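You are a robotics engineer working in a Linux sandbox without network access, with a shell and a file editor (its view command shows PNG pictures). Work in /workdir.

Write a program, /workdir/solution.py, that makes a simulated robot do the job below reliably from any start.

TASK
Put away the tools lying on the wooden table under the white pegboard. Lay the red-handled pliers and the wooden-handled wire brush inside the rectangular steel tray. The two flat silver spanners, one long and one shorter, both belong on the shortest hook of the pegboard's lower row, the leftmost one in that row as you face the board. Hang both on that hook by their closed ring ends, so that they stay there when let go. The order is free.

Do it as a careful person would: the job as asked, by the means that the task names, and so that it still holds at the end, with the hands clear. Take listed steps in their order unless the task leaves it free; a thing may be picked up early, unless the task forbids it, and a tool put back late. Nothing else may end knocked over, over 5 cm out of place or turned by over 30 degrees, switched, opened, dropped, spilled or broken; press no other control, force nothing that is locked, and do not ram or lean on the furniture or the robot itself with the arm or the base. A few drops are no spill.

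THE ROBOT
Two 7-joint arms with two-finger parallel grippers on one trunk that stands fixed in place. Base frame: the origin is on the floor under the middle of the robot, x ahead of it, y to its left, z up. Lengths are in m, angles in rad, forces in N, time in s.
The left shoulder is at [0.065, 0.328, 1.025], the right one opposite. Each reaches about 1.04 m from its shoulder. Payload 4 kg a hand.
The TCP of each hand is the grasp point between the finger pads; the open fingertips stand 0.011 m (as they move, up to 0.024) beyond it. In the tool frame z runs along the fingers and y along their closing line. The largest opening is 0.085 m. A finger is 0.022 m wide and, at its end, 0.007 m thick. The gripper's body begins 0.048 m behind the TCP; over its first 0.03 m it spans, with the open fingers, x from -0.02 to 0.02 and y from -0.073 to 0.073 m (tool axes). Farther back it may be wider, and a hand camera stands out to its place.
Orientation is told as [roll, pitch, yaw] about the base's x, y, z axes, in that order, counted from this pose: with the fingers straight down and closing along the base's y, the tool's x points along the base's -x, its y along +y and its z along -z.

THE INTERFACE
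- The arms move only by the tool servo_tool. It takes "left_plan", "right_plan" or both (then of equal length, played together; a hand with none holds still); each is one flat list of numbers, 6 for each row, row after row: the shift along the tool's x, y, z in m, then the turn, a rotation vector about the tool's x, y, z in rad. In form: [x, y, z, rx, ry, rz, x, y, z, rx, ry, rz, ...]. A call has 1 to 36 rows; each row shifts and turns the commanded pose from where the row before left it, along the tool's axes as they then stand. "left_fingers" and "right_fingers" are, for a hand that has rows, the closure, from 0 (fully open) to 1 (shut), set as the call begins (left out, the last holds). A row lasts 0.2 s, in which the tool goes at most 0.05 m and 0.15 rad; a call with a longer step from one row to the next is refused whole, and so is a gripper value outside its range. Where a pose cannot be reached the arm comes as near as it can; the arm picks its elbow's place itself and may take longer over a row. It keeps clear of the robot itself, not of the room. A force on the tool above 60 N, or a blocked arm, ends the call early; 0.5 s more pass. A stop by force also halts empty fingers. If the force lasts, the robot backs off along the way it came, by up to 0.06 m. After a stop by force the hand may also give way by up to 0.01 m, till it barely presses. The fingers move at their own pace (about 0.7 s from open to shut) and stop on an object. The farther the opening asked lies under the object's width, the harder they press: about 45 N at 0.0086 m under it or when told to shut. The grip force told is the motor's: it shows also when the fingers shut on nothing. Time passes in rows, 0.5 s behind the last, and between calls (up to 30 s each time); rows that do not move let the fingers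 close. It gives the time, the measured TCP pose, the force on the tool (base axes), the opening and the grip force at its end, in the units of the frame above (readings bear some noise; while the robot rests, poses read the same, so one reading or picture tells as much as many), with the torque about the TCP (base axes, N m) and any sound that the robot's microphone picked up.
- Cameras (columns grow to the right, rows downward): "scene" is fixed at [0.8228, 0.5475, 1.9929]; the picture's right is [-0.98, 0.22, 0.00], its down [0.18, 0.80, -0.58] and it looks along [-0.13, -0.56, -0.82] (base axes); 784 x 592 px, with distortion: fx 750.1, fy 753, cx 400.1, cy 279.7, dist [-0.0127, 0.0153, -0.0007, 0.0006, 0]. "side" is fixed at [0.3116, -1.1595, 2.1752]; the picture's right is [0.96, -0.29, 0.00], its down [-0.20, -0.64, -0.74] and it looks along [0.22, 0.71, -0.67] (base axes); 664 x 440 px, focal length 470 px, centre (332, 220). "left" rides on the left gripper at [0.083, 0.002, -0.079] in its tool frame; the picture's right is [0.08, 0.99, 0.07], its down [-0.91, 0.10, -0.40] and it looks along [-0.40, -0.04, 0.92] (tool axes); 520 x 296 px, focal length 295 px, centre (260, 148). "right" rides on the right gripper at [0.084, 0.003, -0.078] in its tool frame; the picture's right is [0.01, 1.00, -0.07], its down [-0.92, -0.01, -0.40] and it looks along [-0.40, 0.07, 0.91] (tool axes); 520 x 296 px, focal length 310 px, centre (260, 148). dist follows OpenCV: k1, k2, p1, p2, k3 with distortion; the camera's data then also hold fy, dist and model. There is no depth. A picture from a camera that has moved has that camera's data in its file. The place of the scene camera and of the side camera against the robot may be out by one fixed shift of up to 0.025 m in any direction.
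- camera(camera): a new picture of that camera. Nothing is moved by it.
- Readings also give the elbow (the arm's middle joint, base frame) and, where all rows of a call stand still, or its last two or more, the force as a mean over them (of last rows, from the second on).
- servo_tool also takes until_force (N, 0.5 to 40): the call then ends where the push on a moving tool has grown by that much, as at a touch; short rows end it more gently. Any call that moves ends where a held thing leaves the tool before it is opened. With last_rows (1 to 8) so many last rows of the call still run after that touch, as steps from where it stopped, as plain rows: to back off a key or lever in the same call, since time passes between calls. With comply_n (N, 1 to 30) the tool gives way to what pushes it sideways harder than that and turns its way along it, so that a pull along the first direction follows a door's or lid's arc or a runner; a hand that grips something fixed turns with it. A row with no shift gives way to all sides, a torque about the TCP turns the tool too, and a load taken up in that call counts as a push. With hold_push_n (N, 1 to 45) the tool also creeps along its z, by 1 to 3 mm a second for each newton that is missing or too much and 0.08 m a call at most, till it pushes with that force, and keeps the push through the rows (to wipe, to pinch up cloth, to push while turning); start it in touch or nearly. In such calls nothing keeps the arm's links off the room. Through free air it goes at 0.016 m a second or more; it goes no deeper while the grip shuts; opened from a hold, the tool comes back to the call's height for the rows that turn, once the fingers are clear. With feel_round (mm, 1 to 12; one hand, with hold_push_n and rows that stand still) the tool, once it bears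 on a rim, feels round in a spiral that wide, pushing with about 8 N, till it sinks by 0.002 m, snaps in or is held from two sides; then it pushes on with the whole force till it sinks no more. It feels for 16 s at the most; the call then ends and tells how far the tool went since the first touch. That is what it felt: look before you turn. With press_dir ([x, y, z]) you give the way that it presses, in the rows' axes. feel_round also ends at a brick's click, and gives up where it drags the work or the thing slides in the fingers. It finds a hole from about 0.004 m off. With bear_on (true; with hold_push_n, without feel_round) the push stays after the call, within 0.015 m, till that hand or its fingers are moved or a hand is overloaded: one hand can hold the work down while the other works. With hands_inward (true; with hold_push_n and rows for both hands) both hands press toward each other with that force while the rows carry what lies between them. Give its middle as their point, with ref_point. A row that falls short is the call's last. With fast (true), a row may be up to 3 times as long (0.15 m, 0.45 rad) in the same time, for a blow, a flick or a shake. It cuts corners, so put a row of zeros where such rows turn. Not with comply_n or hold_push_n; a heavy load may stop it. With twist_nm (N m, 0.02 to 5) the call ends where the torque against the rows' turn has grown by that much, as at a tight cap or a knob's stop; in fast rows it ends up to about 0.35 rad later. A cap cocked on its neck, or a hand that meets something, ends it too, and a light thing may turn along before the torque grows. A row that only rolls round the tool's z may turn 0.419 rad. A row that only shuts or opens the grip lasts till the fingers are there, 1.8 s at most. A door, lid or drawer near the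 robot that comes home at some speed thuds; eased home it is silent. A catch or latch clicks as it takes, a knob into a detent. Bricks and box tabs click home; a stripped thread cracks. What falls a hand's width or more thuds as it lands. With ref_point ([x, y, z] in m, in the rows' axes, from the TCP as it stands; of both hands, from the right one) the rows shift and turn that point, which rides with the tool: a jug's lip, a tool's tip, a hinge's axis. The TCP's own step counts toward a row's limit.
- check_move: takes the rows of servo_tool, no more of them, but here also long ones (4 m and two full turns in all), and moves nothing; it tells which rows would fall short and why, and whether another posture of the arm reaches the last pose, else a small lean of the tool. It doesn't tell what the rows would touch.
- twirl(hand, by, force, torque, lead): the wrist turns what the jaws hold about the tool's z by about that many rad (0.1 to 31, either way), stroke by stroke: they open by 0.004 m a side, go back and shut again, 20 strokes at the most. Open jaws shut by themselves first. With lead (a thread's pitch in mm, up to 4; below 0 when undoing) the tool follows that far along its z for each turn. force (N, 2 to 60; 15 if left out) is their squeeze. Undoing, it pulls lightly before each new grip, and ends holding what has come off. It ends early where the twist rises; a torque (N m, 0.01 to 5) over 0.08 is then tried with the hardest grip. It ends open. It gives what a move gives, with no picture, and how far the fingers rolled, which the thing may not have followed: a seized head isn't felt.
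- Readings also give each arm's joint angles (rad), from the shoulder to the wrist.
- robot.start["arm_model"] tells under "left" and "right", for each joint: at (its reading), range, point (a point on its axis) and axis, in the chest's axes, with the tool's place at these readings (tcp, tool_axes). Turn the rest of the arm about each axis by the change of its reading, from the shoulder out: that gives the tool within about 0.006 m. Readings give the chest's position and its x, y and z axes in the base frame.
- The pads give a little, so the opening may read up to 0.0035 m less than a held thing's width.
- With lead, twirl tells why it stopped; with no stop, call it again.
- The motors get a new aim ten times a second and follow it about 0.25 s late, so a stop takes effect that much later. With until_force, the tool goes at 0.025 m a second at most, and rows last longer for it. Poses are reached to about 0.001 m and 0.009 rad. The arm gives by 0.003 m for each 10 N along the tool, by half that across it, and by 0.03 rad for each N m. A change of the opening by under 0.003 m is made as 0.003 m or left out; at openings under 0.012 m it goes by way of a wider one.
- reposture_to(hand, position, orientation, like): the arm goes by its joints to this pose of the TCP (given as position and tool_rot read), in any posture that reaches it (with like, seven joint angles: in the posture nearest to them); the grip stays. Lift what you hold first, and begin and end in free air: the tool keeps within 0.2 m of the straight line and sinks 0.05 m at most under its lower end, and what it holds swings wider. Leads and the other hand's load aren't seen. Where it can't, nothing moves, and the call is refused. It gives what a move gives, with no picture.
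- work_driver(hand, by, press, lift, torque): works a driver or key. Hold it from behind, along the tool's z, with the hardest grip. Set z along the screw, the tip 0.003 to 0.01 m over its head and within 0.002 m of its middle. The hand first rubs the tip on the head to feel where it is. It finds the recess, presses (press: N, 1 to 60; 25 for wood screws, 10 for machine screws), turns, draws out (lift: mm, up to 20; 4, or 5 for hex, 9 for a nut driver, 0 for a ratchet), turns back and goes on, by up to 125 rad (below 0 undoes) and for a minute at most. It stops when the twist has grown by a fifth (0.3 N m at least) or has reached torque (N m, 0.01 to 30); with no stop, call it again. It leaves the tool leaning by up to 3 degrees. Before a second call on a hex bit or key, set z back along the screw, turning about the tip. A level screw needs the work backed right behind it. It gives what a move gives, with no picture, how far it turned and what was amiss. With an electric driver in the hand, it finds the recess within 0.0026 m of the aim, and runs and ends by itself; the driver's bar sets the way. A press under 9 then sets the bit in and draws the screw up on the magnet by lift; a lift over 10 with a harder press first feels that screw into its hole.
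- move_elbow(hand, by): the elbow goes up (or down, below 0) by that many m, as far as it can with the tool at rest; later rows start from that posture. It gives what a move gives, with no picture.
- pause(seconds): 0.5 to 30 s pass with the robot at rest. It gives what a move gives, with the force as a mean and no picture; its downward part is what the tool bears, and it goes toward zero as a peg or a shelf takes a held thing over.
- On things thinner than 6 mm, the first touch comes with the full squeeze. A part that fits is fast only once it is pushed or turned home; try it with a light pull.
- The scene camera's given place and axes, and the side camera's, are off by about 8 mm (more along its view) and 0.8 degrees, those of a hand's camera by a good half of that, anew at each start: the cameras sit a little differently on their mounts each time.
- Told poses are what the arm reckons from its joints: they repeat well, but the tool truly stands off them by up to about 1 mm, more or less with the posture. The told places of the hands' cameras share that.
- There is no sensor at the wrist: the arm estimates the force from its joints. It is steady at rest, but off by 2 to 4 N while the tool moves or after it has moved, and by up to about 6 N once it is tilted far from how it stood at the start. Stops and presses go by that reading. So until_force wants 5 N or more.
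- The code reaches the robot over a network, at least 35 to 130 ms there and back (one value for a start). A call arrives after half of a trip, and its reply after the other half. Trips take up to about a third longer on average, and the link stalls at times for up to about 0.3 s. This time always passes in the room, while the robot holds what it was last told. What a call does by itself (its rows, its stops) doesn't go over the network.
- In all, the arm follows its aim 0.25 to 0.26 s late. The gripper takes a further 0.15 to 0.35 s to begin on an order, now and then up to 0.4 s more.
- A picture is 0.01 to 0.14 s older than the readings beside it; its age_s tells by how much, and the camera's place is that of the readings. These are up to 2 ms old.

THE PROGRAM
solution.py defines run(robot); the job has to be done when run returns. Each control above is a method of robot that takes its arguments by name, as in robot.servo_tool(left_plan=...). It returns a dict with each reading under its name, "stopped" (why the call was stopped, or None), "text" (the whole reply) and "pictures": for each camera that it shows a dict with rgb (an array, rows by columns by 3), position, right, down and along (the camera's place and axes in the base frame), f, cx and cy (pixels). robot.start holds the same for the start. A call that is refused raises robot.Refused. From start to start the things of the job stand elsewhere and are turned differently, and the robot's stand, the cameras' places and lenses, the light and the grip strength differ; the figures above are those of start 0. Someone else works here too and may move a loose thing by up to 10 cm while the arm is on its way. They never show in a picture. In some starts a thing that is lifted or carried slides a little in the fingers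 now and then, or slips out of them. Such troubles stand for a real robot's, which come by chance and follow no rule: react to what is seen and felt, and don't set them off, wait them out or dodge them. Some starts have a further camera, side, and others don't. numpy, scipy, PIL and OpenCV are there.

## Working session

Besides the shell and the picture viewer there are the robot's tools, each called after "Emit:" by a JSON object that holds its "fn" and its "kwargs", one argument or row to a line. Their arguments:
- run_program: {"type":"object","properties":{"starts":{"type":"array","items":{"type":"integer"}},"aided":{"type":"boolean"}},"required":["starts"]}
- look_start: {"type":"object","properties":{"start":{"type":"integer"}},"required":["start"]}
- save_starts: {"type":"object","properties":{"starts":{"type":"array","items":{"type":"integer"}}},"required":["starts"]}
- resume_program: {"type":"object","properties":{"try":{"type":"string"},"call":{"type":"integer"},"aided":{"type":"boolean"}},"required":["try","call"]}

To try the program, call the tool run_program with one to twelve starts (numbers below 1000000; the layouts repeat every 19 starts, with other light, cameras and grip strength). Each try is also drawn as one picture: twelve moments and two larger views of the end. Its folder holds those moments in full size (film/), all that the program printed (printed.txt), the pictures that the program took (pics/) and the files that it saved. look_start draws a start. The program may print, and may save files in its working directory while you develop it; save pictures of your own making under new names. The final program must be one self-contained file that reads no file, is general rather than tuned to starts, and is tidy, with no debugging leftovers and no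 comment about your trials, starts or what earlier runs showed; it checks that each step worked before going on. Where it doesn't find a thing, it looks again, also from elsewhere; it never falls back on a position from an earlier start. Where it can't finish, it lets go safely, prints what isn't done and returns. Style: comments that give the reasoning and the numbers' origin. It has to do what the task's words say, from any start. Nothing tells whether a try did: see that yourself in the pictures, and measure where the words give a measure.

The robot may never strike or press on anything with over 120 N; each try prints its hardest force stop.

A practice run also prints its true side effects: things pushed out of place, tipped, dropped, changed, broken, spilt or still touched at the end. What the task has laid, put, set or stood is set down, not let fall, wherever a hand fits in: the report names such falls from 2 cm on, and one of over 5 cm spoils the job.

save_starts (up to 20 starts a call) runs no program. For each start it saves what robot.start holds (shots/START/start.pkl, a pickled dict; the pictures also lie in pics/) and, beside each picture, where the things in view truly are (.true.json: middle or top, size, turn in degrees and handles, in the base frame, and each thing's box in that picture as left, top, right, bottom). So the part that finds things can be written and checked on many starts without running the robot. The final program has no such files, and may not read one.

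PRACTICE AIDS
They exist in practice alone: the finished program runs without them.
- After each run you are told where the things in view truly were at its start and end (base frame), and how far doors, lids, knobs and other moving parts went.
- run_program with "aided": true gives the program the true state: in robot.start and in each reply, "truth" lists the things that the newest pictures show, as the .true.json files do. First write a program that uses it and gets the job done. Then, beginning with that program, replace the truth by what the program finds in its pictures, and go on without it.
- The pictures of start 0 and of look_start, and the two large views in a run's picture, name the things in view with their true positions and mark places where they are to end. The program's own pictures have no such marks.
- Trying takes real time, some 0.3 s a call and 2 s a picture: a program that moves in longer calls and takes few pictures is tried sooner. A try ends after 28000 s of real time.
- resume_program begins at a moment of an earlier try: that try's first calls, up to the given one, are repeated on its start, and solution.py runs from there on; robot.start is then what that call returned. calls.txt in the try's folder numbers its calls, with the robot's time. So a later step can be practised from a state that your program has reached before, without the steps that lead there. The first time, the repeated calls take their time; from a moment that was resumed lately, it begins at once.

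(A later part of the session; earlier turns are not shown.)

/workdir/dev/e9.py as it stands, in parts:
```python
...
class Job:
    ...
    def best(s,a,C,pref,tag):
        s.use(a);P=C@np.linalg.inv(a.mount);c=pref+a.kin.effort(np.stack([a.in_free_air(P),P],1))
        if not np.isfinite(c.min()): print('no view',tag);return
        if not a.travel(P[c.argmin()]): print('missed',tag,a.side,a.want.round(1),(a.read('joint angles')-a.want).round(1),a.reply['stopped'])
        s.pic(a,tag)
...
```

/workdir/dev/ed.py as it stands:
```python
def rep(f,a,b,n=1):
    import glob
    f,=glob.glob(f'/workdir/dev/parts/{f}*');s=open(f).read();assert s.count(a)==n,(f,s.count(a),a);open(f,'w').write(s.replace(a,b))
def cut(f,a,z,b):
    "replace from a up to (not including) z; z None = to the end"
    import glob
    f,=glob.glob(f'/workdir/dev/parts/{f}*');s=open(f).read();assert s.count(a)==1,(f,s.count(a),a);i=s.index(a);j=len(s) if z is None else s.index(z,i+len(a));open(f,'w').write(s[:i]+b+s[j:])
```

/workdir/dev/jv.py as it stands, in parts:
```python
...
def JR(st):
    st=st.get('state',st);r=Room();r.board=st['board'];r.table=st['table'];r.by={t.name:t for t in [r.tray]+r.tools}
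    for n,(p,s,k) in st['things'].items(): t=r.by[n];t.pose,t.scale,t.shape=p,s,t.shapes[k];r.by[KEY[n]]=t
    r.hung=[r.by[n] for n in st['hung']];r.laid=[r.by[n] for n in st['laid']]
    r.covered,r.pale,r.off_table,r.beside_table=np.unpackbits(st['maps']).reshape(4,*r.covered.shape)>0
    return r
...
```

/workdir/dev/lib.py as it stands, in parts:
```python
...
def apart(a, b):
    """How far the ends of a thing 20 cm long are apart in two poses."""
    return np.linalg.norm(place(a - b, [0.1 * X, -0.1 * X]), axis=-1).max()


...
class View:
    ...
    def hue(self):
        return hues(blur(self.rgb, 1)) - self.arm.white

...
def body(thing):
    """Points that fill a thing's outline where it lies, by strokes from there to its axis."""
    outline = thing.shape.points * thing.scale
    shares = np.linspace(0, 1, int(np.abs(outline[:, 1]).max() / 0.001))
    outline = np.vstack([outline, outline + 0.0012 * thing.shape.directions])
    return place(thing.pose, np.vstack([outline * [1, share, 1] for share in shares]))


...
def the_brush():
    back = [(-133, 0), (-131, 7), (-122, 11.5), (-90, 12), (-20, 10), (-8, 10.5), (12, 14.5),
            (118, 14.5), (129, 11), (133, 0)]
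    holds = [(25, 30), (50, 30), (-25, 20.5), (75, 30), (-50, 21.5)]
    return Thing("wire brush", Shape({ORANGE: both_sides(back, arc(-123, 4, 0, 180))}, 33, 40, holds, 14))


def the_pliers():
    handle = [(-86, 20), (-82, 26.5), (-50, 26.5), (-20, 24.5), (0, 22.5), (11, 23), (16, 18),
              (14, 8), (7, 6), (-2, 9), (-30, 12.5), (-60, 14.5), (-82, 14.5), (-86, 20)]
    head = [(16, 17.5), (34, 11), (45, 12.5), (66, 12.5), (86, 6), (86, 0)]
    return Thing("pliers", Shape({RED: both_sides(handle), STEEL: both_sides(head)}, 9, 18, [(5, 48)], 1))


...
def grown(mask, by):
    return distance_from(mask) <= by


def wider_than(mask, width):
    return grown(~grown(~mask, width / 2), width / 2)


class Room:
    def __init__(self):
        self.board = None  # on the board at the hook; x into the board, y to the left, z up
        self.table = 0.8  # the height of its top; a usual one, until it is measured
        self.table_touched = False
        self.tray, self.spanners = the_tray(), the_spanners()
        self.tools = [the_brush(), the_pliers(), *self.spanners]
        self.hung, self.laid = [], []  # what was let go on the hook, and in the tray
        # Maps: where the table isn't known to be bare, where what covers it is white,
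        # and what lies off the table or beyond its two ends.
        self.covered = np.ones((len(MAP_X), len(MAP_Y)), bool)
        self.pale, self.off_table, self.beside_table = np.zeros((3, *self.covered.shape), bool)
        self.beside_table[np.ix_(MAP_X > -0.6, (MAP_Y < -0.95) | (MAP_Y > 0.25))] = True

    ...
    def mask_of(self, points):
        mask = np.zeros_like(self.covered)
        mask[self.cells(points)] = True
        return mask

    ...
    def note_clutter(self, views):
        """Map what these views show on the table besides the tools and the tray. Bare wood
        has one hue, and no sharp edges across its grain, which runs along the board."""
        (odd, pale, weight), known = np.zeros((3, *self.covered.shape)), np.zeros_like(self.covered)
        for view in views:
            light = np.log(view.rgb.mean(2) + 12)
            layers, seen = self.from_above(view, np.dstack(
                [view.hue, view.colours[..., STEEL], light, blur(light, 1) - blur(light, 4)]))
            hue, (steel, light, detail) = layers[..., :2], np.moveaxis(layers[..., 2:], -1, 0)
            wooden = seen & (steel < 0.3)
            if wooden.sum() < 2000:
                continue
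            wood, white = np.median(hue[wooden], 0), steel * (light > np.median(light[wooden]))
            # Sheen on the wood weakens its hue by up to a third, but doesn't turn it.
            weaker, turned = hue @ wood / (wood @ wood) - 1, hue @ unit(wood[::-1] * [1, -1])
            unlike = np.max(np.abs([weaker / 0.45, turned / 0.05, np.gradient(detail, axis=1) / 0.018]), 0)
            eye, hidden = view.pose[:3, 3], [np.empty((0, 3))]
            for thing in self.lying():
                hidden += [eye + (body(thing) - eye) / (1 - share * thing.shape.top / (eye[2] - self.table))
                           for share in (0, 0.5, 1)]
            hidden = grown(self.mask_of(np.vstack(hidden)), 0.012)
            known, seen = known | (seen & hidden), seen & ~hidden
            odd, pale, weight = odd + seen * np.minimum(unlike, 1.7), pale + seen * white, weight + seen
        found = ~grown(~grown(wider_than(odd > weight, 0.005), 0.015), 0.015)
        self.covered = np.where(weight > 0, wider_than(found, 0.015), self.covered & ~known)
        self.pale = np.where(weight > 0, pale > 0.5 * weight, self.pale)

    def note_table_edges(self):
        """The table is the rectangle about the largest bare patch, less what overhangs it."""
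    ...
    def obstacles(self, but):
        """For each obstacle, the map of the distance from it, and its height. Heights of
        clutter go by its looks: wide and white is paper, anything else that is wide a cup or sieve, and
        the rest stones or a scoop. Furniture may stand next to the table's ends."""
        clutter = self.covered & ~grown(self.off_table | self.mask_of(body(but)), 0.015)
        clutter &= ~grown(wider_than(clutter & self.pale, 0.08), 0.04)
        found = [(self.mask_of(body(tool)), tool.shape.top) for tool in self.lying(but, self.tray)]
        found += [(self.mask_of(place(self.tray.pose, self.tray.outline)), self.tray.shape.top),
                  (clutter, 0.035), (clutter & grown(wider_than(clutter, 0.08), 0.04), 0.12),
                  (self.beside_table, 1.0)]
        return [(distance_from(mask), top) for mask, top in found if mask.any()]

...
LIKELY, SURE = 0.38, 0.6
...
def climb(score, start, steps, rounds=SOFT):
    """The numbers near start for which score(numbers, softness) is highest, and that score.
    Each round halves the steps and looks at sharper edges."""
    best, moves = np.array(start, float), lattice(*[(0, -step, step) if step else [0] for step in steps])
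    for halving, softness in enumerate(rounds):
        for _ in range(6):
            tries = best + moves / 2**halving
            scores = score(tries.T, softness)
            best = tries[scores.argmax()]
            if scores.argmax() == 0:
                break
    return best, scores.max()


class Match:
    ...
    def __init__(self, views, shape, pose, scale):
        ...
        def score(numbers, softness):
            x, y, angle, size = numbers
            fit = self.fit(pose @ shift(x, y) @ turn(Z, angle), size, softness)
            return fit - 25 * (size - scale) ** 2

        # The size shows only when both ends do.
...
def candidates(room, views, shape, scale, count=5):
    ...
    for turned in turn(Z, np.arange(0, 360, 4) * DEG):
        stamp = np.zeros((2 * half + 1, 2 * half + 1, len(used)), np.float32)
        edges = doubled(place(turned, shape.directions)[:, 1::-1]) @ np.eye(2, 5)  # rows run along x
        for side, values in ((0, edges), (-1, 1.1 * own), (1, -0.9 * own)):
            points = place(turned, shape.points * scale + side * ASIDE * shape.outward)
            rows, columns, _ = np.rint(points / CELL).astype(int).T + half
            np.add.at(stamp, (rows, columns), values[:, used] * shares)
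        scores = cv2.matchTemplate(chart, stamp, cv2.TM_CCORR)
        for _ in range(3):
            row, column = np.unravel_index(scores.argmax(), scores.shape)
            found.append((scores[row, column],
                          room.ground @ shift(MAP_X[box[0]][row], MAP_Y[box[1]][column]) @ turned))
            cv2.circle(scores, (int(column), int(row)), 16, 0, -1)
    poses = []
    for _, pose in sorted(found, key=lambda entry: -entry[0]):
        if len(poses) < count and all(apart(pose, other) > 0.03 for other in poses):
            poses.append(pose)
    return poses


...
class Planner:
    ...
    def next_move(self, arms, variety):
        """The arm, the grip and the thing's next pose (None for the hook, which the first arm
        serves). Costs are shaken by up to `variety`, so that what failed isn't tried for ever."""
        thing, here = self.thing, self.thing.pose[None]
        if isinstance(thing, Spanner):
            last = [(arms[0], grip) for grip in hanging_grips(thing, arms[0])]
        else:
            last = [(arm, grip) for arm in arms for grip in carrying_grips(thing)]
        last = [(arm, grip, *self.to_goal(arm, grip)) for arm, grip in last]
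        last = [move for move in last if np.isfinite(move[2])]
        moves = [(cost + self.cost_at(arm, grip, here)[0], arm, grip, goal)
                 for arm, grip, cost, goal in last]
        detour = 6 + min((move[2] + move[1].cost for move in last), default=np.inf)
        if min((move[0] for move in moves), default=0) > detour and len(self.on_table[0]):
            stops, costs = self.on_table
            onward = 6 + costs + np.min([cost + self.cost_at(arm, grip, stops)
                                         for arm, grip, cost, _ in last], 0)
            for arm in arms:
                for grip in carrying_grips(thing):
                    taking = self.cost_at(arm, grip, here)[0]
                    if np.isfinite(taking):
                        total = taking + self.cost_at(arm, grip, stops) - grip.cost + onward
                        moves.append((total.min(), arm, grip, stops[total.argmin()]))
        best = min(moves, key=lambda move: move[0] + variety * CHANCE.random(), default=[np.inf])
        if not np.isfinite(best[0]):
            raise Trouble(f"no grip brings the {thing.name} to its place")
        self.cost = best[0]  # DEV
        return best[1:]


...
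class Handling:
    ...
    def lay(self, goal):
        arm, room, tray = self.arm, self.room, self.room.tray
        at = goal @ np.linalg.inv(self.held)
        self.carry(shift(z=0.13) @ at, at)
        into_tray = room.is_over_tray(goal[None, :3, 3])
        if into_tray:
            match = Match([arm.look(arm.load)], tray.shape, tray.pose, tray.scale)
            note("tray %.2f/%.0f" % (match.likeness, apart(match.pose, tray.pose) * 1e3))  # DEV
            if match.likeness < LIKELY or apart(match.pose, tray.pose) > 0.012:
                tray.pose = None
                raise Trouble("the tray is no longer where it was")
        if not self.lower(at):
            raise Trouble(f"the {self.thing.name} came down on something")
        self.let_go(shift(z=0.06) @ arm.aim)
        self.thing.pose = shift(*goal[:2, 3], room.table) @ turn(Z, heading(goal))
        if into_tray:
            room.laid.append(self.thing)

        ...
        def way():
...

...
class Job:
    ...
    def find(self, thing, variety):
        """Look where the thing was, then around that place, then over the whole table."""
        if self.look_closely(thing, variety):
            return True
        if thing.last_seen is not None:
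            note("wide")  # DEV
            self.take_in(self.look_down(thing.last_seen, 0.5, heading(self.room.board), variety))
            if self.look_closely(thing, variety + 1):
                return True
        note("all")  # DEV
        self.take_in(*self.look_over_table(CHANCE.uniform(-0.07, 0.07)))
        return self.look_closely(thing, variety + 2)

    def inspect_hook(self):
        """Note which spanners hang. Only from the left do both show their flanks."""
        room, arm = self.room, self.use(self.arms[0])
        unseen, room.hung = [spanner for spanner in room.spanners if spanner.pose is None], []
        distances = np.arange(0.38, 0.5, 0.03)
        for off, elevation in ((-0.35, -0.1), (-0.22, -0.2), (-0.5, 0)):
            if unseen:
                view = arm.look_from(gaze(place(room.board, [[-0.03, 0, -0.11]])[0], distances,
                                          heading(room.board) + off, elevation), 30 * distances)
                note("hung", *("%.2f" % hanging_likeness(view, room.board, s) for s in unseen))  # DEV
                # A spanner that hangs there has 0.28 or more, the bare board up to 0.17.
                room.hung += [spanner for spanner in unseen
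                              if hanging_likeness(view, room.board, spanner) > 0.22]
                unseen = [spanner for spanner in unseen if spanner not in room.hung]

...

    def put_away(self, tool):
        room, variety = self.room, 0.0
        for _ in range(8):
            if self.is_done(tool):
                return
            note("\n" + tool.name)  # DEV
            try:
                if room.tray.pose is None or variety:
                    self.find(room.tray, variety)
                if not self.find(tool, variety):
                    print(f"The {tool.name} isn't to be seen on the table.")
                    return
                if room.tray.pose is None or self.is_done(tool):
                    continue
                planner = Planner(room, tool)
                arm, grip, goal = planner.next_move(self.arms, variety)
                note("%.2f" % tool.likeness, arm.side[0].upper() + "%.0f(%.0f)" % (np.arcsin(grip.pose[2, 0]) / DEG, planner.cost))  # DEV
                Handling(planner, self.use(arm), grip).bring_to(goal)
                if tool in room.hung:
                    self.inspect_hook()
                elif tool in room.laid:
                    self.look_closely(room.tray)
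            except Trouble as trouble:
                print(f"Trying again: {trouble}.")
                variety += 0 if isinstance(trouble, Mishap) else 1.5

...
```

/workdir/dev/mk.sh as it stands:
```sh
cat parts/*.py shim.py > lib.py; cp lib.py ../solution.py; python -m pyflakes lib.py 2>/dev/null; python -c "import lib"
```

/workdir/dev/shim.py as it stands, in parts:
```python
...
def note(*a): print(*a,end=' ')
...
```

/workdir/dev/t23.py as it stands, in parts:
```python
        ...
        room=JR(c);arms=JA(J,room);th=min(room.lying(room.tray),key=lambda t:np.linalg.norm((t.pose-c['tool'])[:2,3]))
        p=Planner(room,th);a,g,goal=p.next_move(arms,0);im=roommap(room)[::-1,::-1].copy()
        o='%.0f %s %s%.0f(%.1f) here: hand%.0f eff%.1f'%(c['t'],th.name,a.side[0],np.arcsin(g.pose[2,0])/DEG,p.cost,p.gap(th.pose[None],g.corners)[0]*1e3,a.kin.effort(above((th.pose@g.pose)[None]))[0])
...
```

```bash
cd /workdir/dev; cat > p4.py <<'E'
from ed import *
rep('60','''        self.tools = [the_brush(), the_pliers(), *self.spanners]
''','''        # In the order of work: the pliers need the most room for the fingers.
        self.tools = [the_pliers(), the_brush(), *self.spanners]
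''')
rep('60','''where what covers it is white,
        # and what''','''where what covers it is white or green,
        # and what''')
rep('60','self.pale, self.off_table, self.beside_table = np.zeros((3,','self.pale, self.green, self.off_table, self.beside_table = np.zeros((4,')
rep('60','''        (odd, pale, weight), known = np.zeros((3, *self.covered.shape)), np.zeros_like(self.covered)
''','''        votes, known = np.zeros((4, *self.covered.shape)), np.zeros_like(self.covered)
''')
rep('60','''            odd, pale, weight = odd + seen * np.minimum(unlike, 1.7), pale + seen * white, weight + seen
''','''            votes += seen * np.array([np.minimum(unlike, 1.7), white, hue[..., 0] < -0.2, seen])
        odd, pale, green, weight = votes
''')
rep('60','''weight, self.pale)
''','''weight, self.pale)
        self.green = np.where(weight > 0, green > 0.4 * weight, self.green)
''')
rep('60','''        found = [(self.mask_of(body(tool))''','''        tall = grown(wider_than(clutter, 0.08) | wider_than(self.green, 0.015), 0.04)
        found = [(self.mask_of(body(tool))''')
rep('60','clutter & grown(wider_than(clutter, 0.08), 0.04), 0.12','clutter & tall, 0.12')
rep('65','''            return fit - 25 * (size - scale) ** 2
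''','''            # A shaft without its ends doesn't show where along it the thing lies.
            return fit - 25 * (size - scale) ** 2 - 600 * (1 - self.seen) * x**2
''')
rep('70','''        self.cost = best[0]  # DEV
        return best[1:]''','''        return best''')
rep('70','"""The arm, the grip and','"""The cost, the arm, the grip and')
rep('80','''if match.likeness < LIKELY or apart(match.pose, tray.pose) > 0.012:''','''if match.likeness < 0.27 or apart(match.pose, tray.pose) > 0.012:''')
rep('90','''                arm, grip, goal = planner.next_move(self.arms, variety)
''','''                cost, arm, grip, goal = planner.next_move(self.arms, variety)
''')
rep('90','''planner.cost))  # DEV
''','''cost))  # DEV
                if cost > cost_limit:
                    return
''')
rep('90','def put_away(self, tool):','def put_away(self, tool, cost_limit):')
rep('90','''        for _ in range(3):
            for tool in self.room.tools:
                self.put_away(tool)
''','''        # A tool that is hemmed in waits for the second round, when the others are out of its way.
        for cost_limit in (20, np.inf, np.inf):
            for tool in self.room.tools:
                self.put_away(tool, cost_limit)
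''')
rep('90','''        note("all")  # DEV
''','''        if thing in self.room.spanners:
            self.inspect_hook()
            if thing in self.room.hung:
                return True
        note("all")  # DEV
''')
rep('90','((-0.35, -0.1), (-0.22, -0.2), (-0.5, 0))','((-0.22, -0.15), (-0.35, -0.1), (-0.1, 0))')
rep('90','for s in unseen))  # DEV','for s in room.spanners))  # DEV')
E
python p4.py; sed -i 's/r.covered,r.pale,r.off_table/r.covered,r.pale,r.green,r.off_table/' shim.py jv.py; sed -i 's/reshape(4,\*r.covered/reshape(5,*r.covered/' jv.py
sed -i 's/a,g,goal=p.next_move(arms,0)/p.cost,a,g,goal=p.next_move(arms,0)/' t22.py t23.py; sh mk.sh
```

```text
(no output)
```

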